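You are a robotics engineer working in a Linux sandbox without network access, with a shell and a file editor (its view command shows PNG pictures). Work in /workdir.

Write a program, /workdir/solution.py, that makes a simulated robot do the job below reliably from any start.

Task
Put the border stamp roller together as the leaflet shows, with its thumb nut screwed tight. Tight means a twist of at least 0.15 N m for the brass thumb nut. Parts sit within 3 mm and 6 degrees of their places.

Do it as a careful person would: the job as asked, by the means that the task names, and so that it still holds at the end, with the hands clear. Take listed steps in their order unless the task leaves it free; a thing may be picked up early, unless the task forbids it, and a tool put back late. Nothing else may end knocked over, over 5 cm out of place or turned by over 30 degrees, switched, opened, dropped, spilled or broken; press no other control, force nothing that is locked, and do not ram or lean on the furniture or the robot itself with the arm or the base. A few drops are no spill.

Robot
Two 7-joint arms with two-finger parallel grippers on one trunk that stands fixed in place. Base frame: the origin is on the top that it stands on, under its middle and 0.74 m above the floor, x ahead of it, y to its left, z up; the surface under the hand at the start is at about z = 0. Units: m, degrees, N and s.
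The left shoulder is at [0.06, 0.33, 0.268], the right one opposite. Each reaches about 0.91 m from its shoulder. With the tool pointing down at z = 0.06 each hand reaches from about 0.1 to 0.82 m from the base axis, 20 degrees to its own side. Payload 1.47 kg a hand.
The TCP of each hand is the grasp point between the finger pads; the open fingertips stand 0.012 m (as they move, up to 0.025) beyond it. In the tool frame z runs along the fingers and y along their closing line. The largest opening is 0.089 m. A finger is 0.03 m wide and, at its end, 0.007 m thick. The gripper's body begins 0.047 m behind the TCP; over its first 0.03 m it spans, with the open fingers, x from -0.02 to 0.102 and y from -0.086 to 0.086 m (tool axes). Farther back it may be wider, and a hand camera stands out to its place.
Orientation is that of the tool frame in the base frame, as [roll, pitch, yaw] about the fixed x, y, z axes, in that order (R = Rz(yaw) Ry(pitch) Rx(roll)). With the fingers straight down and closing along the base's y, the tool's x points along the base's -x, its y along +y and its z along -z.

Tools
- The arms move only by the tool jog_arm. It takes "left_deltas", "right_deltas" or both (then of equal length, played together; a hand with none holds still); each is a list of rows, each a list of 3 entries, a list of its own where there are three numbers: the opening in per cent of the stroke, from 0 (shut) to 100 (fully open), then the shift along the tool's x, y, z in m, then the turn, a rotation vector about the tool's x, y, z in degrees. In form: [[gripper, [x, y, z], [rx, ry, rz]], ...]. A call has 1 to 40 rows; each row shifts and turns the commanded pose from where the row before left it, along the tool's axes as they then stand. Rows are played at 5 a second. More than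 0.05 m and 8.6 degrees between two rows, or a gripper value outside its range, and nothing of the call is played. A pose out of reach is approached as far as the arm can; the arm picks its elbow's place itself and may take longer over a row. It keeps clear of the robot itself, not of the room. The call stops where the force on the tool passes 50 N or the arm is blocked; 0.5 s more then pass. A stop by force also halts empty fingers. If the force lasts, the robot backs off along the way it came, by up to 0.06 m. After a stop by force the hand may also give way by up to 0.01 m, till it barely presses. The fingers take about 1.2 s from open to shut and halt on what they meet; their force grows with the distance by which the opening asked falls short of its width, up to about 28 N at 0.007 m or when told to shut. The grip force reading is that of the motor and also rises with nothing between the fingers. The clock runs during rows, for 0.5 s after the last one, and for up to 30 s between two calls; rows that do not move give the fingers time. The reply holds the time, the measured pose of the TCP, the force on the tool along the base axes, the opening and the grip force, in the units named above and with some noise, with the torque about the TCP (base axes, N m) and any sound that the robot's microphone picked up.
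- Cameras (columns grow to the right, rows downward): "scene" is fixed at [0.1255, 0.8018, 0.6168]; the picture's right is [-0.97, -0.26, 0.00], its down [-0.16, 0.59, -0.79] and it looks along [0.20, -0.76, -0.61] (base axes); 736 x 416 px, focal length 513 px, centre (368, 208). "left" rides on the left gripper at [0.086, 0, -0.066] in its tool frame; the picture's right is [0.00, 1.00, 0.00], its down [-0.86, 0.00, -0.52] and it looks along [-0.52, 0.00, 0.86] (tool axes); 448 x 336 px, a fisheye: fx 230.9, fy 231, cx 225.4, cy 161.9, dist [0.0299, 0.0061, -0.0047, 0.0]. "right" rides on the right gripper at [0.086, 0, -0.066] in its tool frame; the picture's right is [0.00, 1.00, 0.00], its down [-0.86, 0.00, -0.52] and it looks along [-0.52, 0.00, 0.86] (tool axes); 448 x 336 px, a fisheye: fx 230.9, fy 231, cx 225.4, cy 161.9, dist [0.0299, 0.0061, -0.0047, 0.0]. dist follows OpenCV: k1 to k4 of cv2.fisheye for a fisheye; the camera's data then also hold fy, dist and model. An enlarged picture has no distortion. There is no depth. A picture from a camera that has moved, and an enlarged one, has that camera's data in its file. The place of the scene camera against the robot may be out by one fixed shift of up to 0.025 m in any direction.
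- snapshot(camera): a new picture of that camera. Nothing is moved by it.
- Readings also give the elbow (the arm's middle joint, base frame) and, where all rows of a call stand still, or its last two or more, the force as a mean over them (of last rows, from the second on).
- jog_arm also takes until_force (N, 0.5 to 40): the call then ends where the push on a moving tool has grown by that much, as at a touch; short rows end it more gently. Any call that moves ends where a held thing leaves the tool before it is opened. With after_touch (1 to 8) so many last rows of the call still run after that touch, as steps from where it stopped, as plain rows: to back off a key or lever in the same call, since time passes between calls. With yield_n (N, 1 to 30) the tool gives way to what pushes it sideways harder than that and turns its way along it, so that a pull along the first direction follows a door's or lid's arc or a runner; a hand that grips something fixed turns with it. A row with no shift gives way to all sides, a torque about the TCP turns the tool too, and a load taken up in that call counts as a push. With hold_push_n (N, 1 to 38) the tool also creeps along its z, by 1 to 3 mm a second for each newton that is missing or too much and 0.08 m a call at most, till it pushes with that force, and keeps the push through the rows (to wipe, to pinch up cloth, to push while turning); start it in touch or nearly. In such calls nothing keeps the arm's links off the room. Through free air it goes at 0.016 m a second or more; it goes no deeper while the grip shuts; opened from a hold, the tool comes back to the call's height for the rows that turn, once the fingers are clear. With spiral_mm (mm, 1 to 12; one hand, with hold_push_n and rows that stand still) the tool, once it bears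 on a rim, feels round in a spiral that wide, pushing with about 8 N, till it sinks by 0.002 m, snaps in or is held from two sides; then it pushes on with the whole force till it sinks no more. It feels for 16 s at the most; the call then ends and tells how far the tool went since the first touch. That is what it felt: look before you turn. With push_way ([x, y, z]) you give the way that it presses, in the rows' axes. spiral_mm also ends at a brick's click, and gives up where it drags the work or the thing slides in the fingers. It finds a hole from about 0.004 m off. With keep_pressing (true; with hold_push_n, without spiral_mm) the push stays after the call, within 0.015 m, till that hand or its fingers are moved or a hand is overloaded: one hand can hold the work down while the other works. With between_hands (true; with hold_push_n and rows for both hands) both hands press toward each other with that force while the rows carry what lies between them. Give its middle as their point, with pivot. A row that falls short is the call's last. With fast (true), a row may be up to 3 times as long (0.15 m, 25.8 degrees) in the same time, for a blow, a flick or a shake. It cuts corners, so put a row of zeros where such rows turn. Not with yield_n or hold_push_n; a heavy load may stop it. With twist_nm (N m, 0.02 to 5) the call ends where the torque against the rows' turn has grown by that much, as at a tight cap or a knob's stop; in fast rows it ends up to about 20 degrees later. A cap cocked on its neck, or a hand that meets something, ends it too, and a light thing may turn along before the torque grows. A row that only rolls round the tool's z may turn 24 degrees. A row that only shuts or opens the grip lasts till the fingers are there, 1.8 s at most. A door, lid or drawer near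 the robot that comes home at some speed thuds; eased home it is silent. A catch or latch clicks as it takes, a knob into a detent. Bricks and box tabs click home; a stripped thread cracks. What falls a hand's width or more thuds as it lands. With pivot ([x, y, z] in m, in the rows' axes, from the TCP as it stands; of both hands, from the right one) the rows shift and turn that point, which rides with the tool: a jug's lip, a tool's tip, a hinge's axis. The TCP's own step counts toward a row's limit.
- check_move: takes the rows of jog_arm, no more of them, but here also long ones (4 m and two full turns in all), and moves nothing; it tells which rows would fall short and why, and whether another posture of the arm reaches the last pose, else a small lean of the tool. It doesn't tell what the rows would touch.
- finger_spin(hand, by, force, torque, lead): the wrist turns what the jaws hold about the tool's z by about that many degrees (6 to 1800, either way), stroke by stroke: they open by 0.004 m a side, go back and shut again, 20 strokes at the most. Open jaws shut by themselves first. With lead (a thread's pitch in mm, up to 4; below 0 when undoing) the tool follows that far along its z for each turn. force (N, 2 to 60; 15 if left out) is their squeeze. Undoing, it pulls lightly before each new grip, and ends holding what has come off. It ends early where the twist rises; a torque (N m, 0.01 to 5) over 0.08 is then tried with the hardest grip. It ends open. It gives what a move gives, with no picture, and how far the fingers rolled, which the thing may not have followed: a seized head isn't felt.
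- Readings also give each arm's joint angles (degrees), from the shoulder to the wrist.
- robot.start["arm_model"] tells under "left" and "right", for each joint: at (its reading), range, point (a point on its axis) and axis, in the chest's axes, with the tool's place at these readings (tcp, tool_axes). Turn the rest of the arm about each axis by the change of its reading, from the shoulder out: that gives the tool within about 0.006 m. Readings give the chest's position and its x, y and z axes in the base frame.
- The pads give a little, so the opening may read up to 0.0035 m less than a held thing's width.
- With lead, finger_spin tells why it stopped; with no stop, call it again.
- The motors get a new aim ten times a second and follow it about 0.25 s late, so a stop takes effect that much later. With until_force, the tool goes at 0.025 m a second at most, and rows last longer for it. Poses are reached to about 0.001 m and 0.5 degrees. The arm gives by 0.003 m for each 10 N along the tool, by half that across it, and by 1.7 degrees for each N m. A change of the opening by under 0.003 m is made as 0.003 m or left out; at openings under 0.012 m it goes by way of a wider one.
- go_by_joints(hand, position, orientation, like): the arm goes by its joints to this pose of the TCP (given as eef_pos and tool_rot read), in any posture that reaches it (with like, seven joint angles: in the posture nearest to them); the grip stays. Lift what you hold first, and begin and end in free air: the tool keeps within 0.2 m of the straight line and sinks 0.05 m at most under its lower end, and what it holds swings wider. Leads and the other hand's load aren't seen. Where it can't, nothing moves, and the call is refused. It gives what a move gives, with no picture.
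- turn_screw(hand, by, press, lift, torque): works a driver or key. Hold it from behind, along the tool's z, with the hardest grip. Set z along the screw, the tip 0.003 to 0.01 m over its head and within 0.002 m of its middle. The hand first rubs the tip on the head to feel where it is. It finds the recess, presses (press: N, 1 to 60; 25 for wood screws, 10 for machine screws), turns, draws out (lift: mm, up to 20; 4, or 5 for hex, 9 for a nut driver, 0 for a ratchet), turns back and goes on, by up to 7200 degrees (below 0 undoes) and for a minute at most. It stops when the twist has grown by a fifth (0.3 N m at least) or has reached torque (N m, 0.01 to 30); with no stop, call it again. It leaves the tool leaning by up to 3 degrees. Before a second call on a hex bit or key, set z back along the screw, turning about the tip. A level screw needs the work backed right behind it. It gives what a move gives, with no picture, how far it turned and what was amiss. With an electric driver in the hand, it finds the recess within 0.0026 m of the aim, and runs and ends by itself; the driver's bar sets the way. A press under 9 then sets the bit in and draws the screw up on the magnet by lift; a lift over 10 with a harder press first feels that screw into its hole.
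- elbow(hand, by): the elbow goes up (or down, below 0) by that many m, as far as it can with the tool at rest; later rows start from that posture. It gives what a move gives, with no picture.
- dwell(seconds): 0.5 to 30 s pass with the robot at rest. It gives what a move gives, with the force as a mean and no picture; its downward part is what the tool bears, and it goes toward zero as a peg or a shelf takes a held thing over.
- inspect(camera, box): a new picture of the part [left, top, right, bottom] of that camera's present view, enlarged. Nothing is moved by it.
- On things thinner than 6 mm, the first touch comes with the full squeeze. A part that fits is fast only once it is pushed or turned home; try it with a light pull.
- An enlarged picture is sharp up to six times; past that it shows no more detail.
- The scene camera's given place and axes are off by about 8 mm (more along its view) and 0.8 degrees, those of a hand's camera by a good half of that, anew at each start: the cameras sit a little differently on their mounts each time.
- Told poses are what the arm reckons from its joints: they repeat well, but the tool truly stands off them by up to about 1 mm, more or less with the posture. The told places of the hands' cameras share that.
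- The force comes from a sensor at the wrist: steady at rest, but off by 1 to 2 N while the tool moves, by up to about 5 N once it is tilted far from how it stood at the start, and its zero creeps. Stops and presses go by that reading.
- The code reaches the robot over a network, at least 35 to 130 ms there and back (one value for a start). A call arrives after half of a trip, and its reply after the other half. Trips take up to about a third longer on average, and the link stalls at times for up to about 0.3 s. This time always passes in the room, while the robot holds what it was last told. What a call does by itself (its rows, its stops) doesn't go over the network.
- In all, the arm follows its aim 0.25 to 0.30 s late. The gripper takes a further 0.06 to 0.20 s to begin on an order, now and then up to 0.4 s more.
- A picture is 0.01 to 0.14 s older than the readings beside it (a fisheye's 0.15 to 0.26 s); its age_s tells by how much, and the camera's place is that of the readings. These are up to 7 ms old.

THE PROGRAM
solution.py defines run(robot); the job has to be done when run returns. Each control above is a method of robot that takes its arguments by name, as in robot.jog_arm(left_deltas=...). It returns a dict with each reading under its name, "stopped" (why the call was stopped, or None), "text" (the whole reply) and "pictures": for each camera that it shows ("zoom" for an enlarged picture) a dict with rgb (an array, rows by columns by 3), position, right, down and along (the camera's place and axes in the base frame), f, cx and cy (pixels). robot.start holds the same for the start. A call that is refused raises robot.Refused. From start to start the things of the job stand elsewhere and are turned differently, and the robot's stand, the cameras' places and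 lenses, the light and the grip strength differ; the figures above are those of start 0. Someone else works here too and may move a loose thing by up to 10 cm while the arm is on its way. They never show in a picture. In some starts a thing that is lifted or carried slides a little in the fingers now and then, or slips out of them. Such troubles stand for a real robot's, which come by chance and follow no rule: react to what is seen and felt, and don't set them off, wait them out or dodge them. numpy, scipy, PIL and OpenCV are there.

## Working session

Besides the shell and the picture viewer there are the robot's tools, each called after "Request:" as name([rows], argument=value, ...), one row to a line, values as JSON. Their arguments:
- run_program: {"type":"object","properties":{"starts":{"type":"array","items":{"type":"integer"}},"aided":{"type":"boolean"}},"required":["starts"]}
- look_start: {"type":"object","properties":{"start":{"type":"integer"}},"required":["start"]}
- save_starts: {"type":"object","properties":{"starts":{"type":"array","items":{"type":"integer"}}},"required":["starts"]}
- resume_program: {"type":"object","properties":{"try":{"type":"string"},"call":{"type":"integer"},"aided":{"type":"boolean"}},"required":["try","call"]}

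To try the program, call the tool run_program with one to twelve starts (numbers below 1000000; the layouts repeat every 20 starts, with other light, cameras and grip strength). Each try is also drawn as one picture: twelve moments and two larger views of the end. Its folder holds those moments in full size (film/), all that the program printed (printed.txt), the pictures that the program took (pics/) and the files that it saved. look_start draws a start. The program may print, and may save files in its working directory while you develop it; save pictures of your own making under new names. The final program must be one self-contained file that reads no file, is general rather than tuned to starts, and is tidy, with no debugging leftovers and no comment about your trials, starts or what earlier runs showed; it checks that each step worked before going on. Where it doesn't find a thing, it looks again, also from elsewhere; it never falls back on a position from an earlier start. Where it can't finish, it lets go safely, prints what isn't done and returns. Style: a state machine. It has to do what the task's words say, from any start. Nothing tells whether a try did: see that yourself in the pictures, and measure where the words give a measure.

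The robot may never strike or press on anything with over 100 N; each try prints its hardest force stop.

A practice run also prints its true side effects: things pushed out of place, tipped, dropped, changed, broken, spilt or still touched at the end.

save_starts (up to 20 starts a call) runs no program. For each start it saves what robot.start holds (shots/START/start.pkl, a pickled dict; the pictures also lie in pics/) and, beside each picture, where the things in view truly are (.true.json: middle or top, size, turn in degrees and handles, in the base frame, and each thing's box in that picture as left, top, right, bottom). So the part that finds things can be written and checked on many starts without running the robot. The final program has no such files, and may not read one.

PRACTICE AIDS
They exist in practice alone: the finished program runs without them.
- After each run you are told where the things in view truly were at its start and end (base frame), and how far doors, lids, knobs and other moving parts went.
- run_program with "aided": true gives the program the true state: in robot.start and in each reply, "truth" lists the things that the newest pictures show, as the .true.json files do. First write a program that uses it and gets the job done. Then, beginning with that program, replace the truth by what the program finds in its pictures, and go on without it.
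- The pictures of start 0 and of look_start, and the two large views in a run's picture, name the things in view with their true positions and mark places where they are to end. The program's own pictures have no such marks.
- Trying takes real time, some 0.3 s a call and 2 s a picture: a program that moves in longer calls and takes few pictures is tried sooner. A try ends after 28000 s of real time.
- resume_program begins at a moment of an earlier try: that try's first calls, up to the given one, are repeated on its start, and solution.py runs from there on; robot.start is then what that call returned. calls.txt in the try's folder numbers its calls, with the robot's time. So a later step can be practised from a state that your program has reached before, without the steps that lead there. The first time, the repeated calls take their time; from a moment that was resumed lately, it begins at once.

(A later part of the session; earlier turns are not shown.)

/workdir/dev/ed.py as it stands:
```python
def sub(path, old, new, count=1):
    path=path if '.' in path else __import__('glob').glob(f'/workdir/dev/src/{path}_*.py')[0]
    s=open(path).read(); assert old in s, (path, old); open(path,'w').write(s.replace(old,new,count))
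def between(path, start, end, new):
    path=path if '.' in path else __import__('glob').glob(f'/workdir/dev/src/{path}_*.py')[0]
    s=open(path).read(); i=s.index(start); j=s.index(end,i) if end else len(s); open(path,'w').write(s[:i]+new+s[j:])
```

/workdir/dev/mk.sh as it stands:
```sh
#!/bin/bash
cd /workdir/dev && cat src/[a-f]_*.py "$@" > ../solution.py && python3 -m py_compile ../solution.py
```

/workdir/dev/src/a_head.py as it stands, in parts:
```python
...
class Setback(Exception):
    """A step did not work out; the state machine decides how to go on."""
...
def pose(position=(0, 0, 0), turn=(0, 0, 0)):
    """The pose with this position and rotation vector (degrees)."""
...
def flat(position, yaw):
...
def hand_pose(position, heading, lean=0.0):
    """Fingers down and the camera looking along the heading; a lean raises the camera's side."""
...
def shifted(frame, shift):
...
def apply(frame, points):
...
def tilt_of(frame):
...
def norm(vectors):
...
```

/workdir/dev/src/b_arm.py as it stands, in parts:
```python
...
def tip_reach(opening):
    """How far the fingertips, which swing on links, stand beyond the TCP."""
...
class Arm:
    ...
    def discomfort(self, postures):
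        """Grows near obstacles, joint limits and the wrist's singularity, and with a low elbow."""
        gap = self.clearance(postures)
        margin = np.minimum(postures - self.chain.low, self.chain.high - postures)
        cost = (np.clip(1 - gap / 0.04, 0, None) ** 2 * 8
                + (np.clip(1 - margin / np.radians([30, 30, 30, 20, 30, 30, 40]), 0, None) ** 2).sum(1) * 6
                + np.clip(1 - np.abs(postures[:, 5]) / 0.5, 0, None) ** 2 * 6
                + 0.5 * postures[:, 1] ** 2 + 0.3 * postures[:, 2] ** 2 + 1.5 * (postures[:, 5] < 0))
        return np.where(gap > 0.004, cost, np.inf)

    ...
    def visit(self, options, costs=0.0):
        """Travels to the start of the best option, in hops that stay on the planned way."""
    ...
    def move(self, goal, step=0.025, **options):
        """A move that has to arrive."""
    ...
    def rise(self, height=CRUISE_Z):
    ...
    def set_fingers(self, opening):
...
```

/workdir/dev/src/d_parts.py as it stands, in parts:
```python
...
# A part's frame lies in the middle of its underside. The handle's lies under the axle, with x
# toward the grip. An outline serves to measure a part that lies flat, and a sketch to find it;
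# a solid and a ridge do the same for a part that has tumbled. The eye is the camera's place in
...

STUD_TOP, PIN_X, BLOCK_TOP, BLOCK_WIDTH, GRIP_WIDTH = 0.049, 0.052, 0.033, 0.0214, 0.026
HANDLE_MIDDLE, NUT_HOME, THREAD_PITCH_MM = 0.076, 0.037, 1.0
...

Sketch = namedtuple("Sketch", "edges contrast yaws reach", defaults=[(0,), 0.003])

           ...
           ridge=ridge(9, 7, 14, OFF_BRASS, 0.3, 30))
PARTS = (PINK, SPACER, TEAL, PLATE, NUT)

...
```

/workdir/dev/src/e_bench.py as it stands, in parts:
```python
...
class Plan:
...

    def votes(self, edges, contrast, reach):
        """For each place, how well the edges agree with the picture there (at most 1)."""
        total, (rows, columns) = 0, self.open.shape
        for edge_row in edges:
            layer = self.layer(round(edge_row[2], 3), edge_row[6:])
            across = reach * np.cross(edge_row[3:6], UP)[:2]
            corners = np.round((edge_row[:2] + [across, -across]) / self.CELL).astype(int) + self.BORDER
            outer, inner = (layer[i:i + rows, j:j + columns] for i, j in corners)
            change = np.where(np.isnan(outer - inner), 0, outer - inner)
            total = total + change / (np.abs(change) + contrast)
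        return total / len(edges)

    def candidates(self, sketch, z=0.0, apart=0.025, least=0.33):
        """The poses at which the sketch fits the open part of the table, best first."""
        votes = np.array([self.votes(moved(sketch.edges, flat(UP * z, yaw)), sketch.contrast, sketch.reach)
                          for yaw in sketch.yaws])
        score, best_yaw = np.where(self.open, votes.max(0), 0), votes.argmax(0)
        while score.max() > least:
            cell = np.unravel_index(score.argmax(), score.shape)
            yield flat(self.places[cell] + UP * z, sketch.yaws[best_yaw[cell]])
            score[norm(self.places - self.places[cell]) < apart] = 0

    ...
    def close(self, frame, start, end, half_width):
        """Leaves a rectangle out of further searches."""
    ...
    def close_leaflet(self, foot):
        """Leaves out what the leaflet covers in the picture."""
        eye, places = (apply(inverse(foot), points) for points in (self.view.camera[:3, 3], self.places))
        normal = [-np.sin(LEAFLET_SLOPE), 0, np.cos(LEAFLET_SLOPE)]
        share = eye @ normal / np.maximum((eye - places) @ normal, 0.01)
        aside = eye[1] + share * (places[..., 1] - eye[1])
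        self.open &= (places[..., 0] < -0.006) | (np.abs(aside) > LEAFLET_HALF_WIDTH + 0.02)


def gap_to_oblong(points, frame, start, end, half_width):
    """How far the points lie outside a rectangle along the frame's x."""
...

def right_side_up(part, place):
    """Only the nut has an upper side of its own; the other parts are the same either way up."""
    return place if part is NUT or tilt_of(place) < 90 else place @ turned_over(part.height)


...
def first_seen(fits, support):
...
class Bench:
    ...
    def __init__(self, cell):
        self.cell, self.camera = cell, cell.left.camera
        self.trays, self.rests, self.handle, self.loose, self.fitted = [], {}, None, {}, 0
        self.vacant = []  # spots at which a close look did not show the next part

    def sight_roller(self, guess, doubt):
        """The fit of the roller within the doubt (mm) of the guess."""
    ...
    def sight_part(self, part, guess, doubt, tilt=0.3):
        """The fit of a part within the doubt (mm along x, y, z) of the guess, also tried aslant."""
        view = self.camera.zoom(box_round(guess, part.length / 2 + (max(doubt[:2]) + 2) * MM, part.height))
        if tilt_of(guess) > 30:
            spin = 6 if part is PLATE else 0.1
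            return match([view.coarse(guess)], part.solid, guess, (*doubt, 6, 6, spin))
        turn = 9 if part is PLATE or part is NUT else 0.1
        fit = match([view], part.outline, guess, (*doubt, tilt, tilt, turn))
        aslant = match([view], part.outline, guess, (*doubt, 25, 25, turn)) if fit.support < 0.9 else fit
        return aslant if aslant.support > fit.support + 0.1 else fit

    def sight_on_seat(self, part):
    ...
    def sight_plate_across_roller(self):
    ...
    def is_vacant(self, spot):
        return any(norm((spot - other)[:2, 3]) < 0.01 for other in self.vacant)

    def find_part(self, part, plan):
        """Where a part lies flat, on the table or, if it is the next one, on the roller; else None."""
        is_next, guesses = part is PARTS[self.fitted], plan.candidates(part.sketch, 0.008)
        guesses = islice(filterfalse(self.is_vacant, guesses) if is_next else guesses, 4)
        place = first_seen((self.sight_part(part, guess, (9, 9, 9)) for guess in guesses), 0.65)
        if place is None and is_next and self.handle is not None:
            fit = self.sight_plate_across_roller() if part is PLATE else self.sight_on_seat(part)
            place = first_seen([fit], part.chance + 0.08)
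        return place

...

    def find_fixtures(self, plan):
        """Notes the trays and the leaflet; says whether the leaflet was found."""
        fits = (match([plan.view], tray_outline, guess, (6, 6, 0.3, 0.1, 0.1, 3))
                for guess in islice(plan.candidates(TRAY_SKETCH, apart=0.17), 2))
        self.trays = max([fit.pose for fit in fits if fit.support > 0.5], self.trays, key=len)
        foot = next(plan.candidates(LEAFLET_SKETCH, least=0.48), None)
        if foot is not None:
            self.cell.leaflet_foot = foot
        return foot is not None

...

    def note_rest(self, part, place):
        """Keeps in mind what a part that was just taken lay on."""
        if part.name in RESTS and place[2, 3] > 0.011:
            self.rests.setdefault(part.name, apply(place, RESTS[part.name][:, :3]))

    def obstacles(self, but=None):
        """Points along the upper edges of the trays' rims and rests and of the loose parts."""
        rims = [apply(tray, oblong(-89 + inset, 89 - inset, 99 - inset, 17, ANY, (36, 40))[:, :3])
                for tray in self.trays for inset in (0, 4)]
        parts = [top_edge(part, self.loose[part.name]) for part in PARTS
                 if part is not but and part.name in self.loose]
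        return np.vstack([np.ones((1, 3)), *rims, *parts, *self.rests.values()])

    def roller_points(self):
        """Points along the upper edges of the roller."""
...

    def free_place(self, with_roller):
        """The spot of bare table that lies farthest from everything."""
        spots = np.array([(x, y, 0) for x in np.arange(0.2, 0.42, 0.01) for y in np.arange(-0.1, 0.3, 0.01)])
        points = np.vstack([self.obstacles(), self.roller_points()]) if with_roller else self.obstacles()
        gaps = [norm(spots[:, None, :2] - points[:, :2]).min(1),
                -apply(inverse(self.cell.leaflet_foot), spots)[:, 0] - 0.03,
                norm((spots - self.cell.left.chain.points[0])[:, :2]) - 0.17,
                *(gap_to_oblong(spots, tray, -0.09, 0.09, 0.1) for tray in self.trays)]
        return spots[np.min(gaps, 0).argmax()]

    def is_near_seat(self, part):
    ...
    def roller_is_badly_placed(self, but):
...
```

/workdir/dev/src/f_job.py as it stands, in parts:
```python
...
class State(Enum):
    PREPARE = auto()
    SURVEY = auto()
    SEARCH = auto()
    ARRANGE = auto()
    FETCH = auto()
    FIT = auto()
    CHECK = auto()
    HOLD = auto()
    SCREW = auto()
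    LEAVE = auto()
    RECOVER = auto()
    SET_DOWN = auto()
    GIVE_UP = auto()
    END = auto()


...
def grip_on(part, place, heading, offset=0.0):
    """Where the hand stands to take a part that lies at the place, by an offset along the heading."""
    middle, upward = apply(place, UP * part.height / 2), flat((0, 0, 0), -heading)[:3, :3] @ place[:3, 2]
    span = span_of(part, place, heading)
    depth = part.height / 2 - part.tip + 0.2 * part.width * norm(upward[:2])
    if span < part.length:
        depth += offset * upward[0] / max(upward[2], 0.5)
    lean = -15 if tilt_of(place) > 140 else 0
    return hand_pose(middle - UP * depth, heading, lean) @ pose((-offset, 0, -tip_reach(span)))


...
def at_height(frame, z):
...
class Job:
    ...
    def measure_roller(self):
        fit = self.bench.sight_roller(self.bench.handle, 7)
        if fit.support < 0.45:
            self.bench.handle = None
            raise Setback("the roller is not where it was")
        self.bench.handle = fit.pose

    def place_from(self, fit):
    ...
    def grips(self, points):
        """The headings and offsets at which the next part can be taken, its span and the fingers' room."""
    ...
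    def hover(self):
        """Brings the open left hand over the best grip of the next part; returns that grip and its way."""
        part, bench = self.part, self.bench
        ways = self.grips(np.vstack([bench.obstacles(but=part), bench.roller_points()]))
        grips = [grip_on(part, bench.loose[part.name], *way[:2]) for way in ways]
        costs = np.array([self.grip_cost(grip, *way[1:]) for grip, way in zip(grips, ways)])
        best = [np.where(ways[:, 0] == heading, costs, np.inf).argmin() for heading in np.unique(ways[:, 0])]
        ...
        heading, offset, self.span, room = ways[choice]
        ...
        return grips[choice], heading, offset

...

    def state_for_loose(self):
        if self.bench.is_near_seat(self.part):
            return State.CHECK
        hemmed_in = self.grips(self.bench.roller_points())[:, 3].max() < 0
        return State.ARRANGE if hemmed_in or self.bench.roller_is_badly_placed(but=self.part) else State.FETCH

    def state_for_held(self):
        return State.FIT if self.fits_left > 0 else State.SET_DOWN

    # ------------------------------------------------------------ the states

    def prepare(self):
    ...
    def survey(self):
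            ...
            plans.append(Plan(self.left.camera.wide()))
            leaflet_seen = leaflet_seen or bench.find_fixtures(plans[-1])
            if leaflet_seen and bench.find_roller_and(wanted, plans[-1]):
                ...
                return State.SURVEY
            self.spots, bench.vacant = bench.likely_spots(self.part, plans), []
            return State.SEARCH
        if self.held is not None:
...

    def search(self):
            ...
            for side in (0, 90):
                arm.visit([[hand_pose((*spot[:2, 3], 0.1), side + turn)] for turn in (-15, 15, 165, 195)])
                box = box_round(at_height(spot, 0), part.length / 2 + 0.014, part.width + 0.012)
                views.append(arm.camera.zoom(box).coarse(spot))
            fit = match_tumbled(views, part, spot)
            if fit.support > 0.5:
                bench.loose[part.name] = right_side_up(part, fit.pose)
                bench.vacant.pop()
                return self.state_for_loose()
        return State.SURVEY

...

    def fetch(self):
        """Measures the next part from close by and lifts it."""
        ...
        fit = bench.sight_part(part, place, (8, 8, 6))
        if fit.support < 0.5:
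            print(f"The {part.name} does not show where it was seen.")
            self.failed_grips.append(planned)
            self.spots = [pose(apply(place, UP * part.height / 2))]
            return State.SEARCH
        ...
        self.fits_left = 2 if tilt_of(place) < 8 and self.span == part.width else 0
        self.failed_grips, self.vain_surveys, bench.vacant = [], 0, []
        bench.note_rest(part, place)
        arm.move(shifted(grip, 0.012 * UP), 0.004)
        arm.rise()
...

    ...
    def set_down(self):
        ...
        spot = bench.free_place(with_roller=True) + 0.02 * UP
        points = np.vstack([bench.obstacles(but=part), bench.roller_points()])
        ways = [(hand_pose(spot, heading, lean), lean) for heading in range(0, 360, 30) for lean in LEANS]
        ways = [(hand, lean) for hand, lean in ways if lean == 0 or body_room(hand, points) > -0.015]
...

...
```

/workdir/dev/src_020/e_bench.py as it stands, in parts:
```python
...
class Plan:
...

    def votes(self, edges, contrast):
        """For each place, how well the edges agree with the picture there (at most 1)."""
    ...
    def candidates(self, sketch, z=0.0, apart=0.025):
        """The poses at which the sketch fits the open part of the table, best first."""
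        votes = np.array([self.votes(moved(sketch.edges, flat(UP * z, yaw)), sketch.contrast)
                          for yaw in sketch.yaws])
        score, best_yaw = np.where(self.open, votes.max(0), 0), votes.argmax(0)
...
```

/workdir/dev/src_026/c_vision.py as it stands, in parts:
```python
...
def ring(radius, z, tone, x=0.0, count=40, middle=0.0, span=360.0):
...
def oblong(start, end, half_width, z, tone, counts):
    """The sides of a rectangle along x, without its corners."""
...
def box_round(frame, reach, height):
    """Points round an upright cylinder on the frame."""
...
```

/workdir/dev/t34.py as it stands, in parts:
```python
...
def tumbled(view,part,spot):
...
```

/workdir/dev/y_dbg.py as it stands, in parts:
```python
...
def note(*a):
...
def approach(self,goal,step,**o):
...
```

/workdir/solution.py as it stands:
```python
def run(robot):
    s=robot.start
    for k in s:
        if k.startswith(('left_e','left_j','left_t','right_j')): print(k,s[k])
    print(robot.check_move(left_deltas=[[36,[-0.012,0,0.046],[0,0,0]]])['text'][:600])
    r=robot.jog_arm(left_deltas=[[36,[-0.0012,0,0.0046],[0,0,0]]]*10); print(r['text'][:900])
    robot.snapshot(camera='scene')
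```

```bash
cd /workdir/dev; cat > e14.py <<'E'
from ed import *
import re
sub('b','np.clip(1 - np.abs(postures[:, 5]) / 0.5, 0, None) ** 2 * 6','np.clip(1 - np.abs(postures[:, 5]) / 0.6, 0, None) ** 2 * 24')
between('d','Sketch = namedtuple','PARTS = (PINK','''Sketch = namedtuple("Sketch", "edges contrast yaws", defaults=[(0,)])
PLATE_SKETCH = Sketch(np.vstack([oblong(-39, 39, 11, 4, OFF_GREY, (8, 3)),
                                 *(ring(3, 4, np.divide(LIGHTER, 4), x=x, count=6) for x in (-26, 26))]),
                      0.02, range(0, 180, 6))

# seat: where the part comes to rest on the handle (the nut: on the start of the thread)
# tip: the height of the fingertips over its underside
# chance: the most support that its outline finds where the part is not
Part = namedtuple("Part", "name width length height seat tip chance outline solid sketch")
PINK = Part("pink wheel", 0.052, 0.052, 0.012, seat=pose(UP * 0.004), tip=0.002, chance=0.45,
            outline=partial(wheel_outline, 12, OFF_PINK), solid=partial(wheel_solid, 12, OFF_PINK, 24.5),
            sketch=Sketch(ring(22, 12, OFF_PINK, count=16), 0.2))
SPACER = Part("spacer", 0.022, 0.022, 0.006, seat=pose(UP * 0.016), tip=-0.0005, chance=0.39,
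              outline=spacer_outline, solid=spacer_solid, sketch=Sketch(ring(11, 6, LIGHTER, count=12), 0.3))
TEAL = Part("teal wheel", 0.052, 0.052, 0.010, seat=pose(UP * 0.022), tip=0.002, chance=0.45,
            outline=partial(wheel_outline, 10, OFF_TEAL), solid=partial(wheel_solid, 10, OFF_TEAL, 25.2),
            sketch=Sketch(ring(22, 10, OFF_TEAL, count=16), 0.2))
PLATE = Part("side plate", 0.022, 0.078, 0.004, seat=pose((PIN_X / 2, 0, BLOCK_TOP)), tip=-0.001, chance=0.53,
             outline=plate_outline, solid=plate_solid, sketch=PLATE_SKETCH)
NUT = Part("thumb nut", 0.024, 0.024, 0.014, seat=pose(UP * 0.043), tip=0.003, chance=0.42,
           outline=nut_outline, solid=nut_solid, sketch=Sketch(ring(12, 12, OFF_YELLOW, count=12), 0.3))
''')
between('d','# toward the grip. An outline','STUD_TOP, PIN_X','''# toward the grip. A sketch serves to find a thing, an outline to measure it where it lies flat, and
# a solid where it has tumbled. The eye is the camera's place in the thing's frame.

''')
sub('e','def votes(self, edges, contrast, reach):','def votes(self, edges, contrast):')
sub('e','across = reach * np.cross','across = 3 * MM * np.cross')
sub('e','''sketch.contrast, sketch.reach)
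                          for yaw''','''sketch.contrast)
                          for yaw''')
sub('e','(places[..., 0] < -0.006)','(places[..., 0] < -0.015)')
sub('e','''        self.vacant = []  # spots at which a close look did not show the next part
''','''        self.vacant = []  # spots at which a close look did not show the next part
        self.latest, self.earlier = None, None  # the newest overview, and the one before the last lift
''')
sub('e','''        return aslant if aslant.support > fit.support + 0.1 else fit''','''        return aslant if aslant.support > fit.support + 0.1 and tilt_of(aslant.pose) < 38 else fit''')
sub('e','''        return any(norm((spot - other)[:2, 3]) < 0.01 for other in self.vacant)''','''        return any(norm((spot - other)[:3, 3] * [1, 1, 0.4]) < 0.01 for other in self.vacant)

    def is_over_roller(self, spot):
        return gap_to_oblong(spot[:3, 3], self.handle, -0.026, 0.066, 0.026) < 0''')
between('e','    def find_part','    def find_fixtures','''    def fits_on_roller(self, part, plan):
        yield self.sight_plate_across_roller() if part is PLATE else self.sight_on_seat(part)
        for guess in islice(filter(self.is_over_roller, plan.candidates(part.sketch, BLOCK_TOP)), 1):
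            yield self.sight_part(part, guess, (9, 9, 9))

    def find_part(self, part, plan):
        """Where a part lies flat, on the table or, if it is the next one, on the roller; else None."""
        is_next, guesses = part is PARTS[self.fitted], plan.candidates(part.sketch, 0.008)
        guesses = islice(filterfalse(self.is_vacant, guesses) if is_next else guesses, 4)
        place = first_seen((self.sight_part(part, guess, (9, 9, 9)) for guess in guesses), 0.65)
        if place is None and is_next and self.handle is not None:
            return first_seen(self.fits_on_roller(part, plan), part.chance + 0.1)
        return place

    def likely_spots(self, part, plans):
        """Where the middle of a part that is not seen lying flat may be, best first."""
        level, eye, spots = part.width / 2 + 0.004, self.latest.view.camera[:3, 3], []
        arrivals = self.latest.arrivals(self.earlier, level, part.length)
        for spot in islice(filterfalse(self.is_vacant, arrivals), 4):
            higher = shifted(spot, (eye - spot[:3, 3]) * 0.028 / (eye[2] - level))
            spots += [spot, higher] if self.is_over_roller(higher) else [spot]
        for plan in plans:
            plan.close(self.handle, -0.016, 0.18, 0.012)
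            guesses = islice(filterfalse(self.is_vacant, plan.candidates(part.sketch, 0.008)), 1)
            spots += [pose((*guess[:2, 3], 0.016)) for guess in guesses]
        return spots

''')
between('e','    def note_rest','    def obstacles','''    def note_overview(self, plan):
        self.latest, self.earlier = plan, self.earlier or plan

    def note_lift(self, part, place):
        """Keeps in mind what a part that was just taken lay on, and how the table looked."""
        del self.loose[part.name]
        self.earlier, self.vacant = self.latest, []
        if part.name in RESTS and place[2, 3] > 0.011:
            self.rests.setdefault(part.name, apply(place, RESTS[part.name][:, :3]))

''')
sub('e','''    def free_place''','''    def surroundings(self, part):
        return np.vstack([self.obstacles(but=part), self.roller_points()])

    def way_out(self, part):
        """The short slide that takes a loose part farthest from its neighbours."""
        end, points = (part.length - part.width) / 2, self.surroundings(part)[:, None, :2]
        spine = apply(self.loose[part.name], np.linspace((-end, 0, 0), (end, 0, 0), 7))
        return max((apply(flat((0, 0, 0), yaw), (0.022, 0, 0)) for yaw in range(0, 360, 15)),
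                   key=lambda slide: sum(norm(points - (spine + share * slide)[:, :2]).min() / share
                                         for share in (0.3, 1)))

    def free_place''')
sub('e','''def right_side_up''','''def middle_of(part, place):
    return apply(place, UP * part.height / 2)


def right_side_up''')
# job
sub('f','''    FETCH = auto()
''','''    NUDGE = auto()
    FETCH = auto()
''')
sub('f','middle, upward = apply(place, UP * part.height / 2), flat','middle, upward = middle_of(part, place), flat')
sub('f','self.grips(np.vstack([bench.obstacles(but=part), bench.roller_points()]))','self.grips(bench.surroundings(part))')
sub('f','''        points = np.vstack([bench.obstacles(but=part), bench.roller_points()])
''','''        points = bench.surroundings(part)
''')
between('f','    def state_for_loose','    def state_for_held','''    def state_for_loose(self):
        part, bench = self.part, self.bench
        if bench.is_near_seat(part):
            return State.CHECK
        if self.grips(bench.roller_points())[:, 3].max() < 0 or bench.roller_is_badly_placed(but=part):
            return State.ARRANGE
        if len(self.failed_grips) > 1 and self.grips(bench.surroundings(part))[:, 3].max() < 0.003:
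            return State.NUDGE
        return State.FETCH

''')
sub('f','''        bench.handle = None
        if self.held is None:
''','''        bench.handle, last_place = None, bench.loose.get(self.part.name)
        if self.held is None:
''')
sub('f','''            leaflet_seen = leaflet_seen or''','''            bench.note_overview(plans[0])
            leaflet_seen = leaflet_seen or''')
sub('f','''            self.spots, bench.vacant = bench.likely_spots(self.part, plans), []
''','''            self.spots = [] if last_place is None else [pose(middle_of(self.part, last_place))]
            self.spots += bench.likely_spots(self.part, plans)
            bench.vacant = []
''')
sub('f','''            if fit.support > 0.5:
                bench.loose[part.name] = right_side_up(part, fit.pose)
                bench.vacant.pop()
''','''            if fit.support > part.chance + 0.06:
                bench.loose[part.name], self.vain_surveys = right_side_up(part, fit.pose), 0
                bench.vacant.pop()
''')
sub('f','''                arm.visit([[hand_pose((*spot[:2, 3], 0.1), side + turn)] for turn in (-15, 15, 165, 195)])
                box = box_round(at_height(spot, 0), part.length / 2 + 0.014, part.width + 0.012)
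''','''                arm.visit([[hand_pose((*spot[:2, 3], 0.1), side + turn)] for turn in (-15, 15, 165, 195)])
                box = box_round(shifted(spot, -UP * (part.width / 2 + 0.004)), part.length / 2 + 0.014,
                                part.width + 0.012)
''')
sub('f','''        if fit.support < 0.5:
            print(f"The {part.name} does not show''','''        if fit.support < part.chance + 0.06:
            print(f"The {part.name} does not show''')
sub('f','self.spots = [pose(apply(place, UP * part.height / 2))]','self.spots = [pose(middle_of(part, place))]')
sub('f','''        self.failed_grips, self.vain_surveys, bench.vacant = [], 0, []
        bench.note_rest(part, place)
''','''        self.failed_grips, self.vain_surveys = [], 0
        bench.note_lift(part, place)
''')
sub('f','''    def fetch(self):''','''    def nudge(self):
        """Slides the next part out of a place that is too tight for the fingers, with their tips on it."""
        arm, part, bench = self.left, self.part, self.bench
        place, slide, points = bench.loose[part.name], bench.way_out(part), bench.surroundings(part)
        top = middle_of(part, place) + UP * part.height / 2
        points = points[points[:, 2] > top[2] - 0.002]
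        hands = [hand_pose(top + UP * tip_reach(0) + share * part.width * slide / norm(slide), heading)
                 for heading in range(0, 360, 30) for share in (0, 0.2, 0.4)]
        costs = [2 * norm(hand[:2, 3] - top[:2]) / part.width
                 + max(0, 0.004 - gap_to_oblong(points, hand, -0.015, 0.015, 0.008).min()) / MM * 4
                 for hand in hands]
        hand = hands[arm.visit([[at_height(hand, CRUISE_Z), hand] for hand in hands], costs)]
        self.failed_grips = []
        seen = self.place_from(bench.sight_part(part, place, (8, 8, 6)))
        hand = shifted(hand, middle_of(part, seen) - middle_of(part, place))
        arm.set_fingers(0)
        arm.move(at_height(hand, CRUISE_Z))
        if arm.approach(shifted(hand, -0.004 * UP), 0.005, until_force=EASE_N):
            arm.approach(shifted(arm.pose, slide), 0.002, hold_push_n=EASE_N)
        arm.rise()
        return State.SURVEY

    def fetch(self):''')
E
python3 e14.py; ./mk.sh; python3 lint.py | grep -v 'unused def\|outline'; awk 'length>110 {print FILENAME": "FNR": "$0}' src/*
cat > x_corner.py <<'E'

MOST_VISITS=60
_done=set()
_fit=Job.fit
def fit(self):
    part,arm,bench=self.part,self.left,self.bench
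    if part.name in _done: return _fit(self)
    _done.add(part.name)
    opts=[]
    for tray in bench.trays:
        for sx in(-1,1):
            for sy in(-1,1):
                m=0.014+(0.004 if part.width<.03 else 0)
                spot=tray@pose((sx*(.084-part.length/2-m),sy*(.094-part.width/2-m),0))
                pts=np.vstack([bench.obstacles(but=part)[1+2*304:],np.ones((1,3))])
                if norm(pts[:,:2]-spot[:2,3]).min()>part.length/2+.012:
                    for h in(0,180): opts.append((spot@hand_pose((0,0,.03),h),apply(tray,(sx*(m+.001),sy*(m+.001),0))-tray[:3,3],spot))
    hand,slide,spot=opts[arm.visit([[at_height(o[0],CRUISE_Z),o[0]] for o in opts],np.random.default_rng(len(_done)).uniform(0,2,len(opts)))]
    arm.move(at_height(shifted(hand,(hand[:3,3]-(hand@self.held)[:3,3])),CRUISE_Z))
    arm.approach(at_height(arm.pose,.02),.003,until_force=3); arm.set_fingers(part.width+.006); self.held=None; arm.rise()
    arm.set_fingers(0)
    yaw=np.degrees(np.arctan2(slide[1],slide[0])); u=slide/norm(slide)
    hs=[hand_pose(spot[:3,3]-u*.4*part.width+UP*(.006+part.height+tip_reach(0)-.004),yaw+t) for t in(90,-90)]
    h=hs[arm.visit([[at_height(h,CRUISE_Z),h] for h in hs])]
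    arm.approach(h,.005,until_force=3); arm.approach(shifted(arm.pose,slide),.002,hold_push_n=3); arm.rise()
    raise Setback(f'TEST DROP {part.name} corner')
Job.fit=fit
Job.hold=lambda self: State.END
_run=run
def run(robot):
    _done.clear(); _run(robot)
def print(*a):
    note(*a)
    if str(a[0]).startswith('Not done'): builtins.print(*a)
E
./mk.sh y_dbg.py x_corner.py
```

```text
stored, never loaded {'LEAVE', 'ARRANGE', 'PREPARE', 'BORDER', 'CELL', 'FIT', 'NUDGE', 'HOLD', 'SURVEY', 'CHECK', 'GIVE_UP', '_', 'SCREW', 'SEARCH', 'END', 'RECOVER', 'FETCH', 'SET_DOWN'}
undefined set()
attr never read set()
attr unknown set()
```

Request:
run_program(starts=[92,93], aided=true)

```text
start 92: the program ran to its end; ended at 1080 s after 818 calls; force stops 0; side effects: none; picture: runs/030_start92/film.png
truly, at the start (base frame, m): roller handle middle [0.294, 0.172, 0.025], turned 100.0 degrees; pink stamp wheel middle [0.271, 0.378, 0.012], turned -93.0 degrees; black spacer middle [0.22, -0.075, 0.017], turned -94.0 degrees; teal stamp wheel middle [0.191, 0.427, 0.011], turned -93.0 degrees; steel side plate middle [0.297, -0.116, 0.016], turned -94.0 degrees; brass thumb nut middle [0.215, -0.145, 0.013], turned -94.0 degrees; roller leaflet middle [0.496, 0.072, 0.133], turned -86.0 degrees; roller fittings tray middle [0.252, -0.113, 0.009], turned -94.0 degrees; stamp wheel tray middle [0.23, 0.405, 0.008], turned -93.0 degrees
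truly, at the end (base frame, m): roller handle middle [0.285, 0.116, 0.025], turned -65.0 degrees; pink stamp wheel middle [0.252, 0.19, 0.01], turned 5.0 degrees; teal stamp wheel middle [0.251, 0.19, 0.027], turned 50.0 degrees; steel side plate middle [0.262, 0.166, 0.035], turned -65.0 degrees; brass thumb nut middle [0.251, 0.19, 0.05], turned -178.0 degrees; roller leaflet middle [0.5, 0.075, 0.133], turned -87.0 degrees; roller fittings tray middle [0.253, -0.113, 0.009], turned -94.0 degrees; stamp wheel tray middle [0.23, 0.405, 0.008], turned -93.0 degrees

start 93: the program ran to its end; ended at 1082 s after 850 calls; force stops 0; side effects: none; picture: runs/030_start93/film.png
truly, at the start (base frame, m): roller handle middle [0.254, 0.102, 0.025], turned 89.0 degrees; pink stamp wheel middle [0.313, 0.302, 0.012], turned -94.0 degrees; black spacer middle [0.276, -0.084, 0.017], turned -98.0 degrees; teal stamp wheel middle [0.234, 0.352, 0.011], turned -94.0 degrees; steel side plate middle [0.35, -0.13, 0.016], turned -98.0 degrees; brass thumb nut middle [0.266, -0.153, 0.013], turned -98.0 degrees; roller leaflet middle [0.545, 0.062, 0.133], turned -92.0 degrees; roller fittings tray middle [0.305, -0.124, 0.009], turned -98.0 degrees; stamp wheel tray middle [0.273, 0.33, 0.008], turned -94.0 degrees
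truly, at the end (base frame, m): roller handle middle [0.303, 0.097, 0.025], turned -50.0 degrees; pink stamp wheel middle [0.252, 0.159, 0.01], turned 62.0 degrees; teal stamp wheel middle [0.251, 0.159, 0.027], turned -103.0 degrees; steel side plate middle [0.268, 0.14, 0.035], turned 130.0 degrees; brass thumb nut middle [0.251, 0.159, 0.05], turned -42.0 degrees; stamp wheel tray middle [0.273, 0.33, 0.008], turned -94.0 degrees; roller leaflet middle [0.545, 0.062, 0.133], turned -92.0 degrees; roller fittings tray middle [0.306, -0.124, 0.009], turned -98.0 degrees
```

```bash
cd /workdir/dev; ls; ls ../runs | tail -20; wc -l src/*; python3 drops.py 030
```

```text
a.png
b.png
cal006.pkl
drops.py
dv.py
e1.py
e10.py
e11.py
e12.py
e13.py
e14.py
e2.py
e3.py
ed.py
fake.py
geo.py
kin0.py
kin1.py
lint.py
mk.sh
mont.py
ov.py
s1.py
showd.py
sph.py
src
src_018
src_020
src_021
src_026
sv.py
t1.py
t10.py
t11.py
t2.py
t20.py
t21.py
t22.py
t23.py
t24.py
t25.py
t26.py
t27.py
t28.py
t3.py
t30.py
t31.py
t32.py
t33.py
t34.py
t35.py
t36.py
t37.py
t4.py
t40.py
t41.py
t42.py
t43.py
t44.py
t45.py
t46.py
t47.py
t48.py
t49.py
t5.py
t50.py
t6.py
t7.py
t8.py
t9.py
top.py
tv.py
x1.py
x10.py
x11.py
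x2.py
x3.py
x4.py
x5.py
x6.py
x7.py
x8.py
x9.py
x_cam.py
x_corner.py
x_dbg.py
x_drop.py
x_drop2.py
x_edge.py
x_lib.py
x_tumble.py
y_dbg.py
025_start76
025_start77
026_start78
026_start79
026_start80
026_start81
026_start82
026_start83
026_start84
026_start85
027_start86
027_start87
027_start88
027_start89
027_start90
027_start91
028_start9
029_start89
030_start92
030_start93
   73 src/a_head.py
  280 src/b_arm.py
  246 src/c_vision.py
  131 src/d_parts.py
  291 src/e_bench.py
  496 src/f_job.py
 1517 total
== 030_start92
  pink wheel corner.         [302. 460.   6.] -110.0 0        sur fet <y of the left fingers.> sur fet <y of the left fingers.> sur nud sur fet fit che <on>
  spacer corner.             [ 165. -177.    6.] -23.0 0      sur fet <y of the left fingers.> sur fet <y of the left fingers.> sur nud sur fet fit che <on>
  teal wheel corner.         [167. 466.   6.] -110.0 0        sur fet <y of the left fingers.> sur fet <y of the left fingers.> sur nud sur fet fit che <on>
  Fit: stopped (left hand): the he                                  sur fet <old of the side plate.> sur fet fit
  Fit: stopped (left hand): the he                                  sur fet fit che <on>
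  thumb nut corner.          [ 330. -189.    6.] 3.0 0        sur fet <y of the left fingers.> sur fet <y of the left fingers.> sur nud sur fet fit che <on>
== 030_start93
  pink wheel corner.         [345. 381.   6.] -68.0 0         sur fet <y of the left fingers.> sur fet <y of the left fingers.> sur nud sur fet fit che <on>
  spacer corner.             [ 214. -183.    6.] -1.0 0       sur fet <y of the left fingers.> sur fet <y of the left fingers.> sur nud sur fet fit che <on>
  teal wheel corner.         [211. 389.   6.] -83.0 0         sur fet <y of the left fingers.> sur fet <y of the left fingers.> sur nud sur fet fit che <on>
  side plate corner.         [357. 365.   6.] 86.0 0          sur fet <y of the left fingers.> sur fet <y of the left fingers.> sur nud sur fet <old of the side plate.> sur fet fit che <on>
  thumb nut corner.          [398. -66.   6.] 0.0 0           sur fet <y of the left fingers.> sur fet <y of the left fingers.> sur nud sur fet fit che <on>
```

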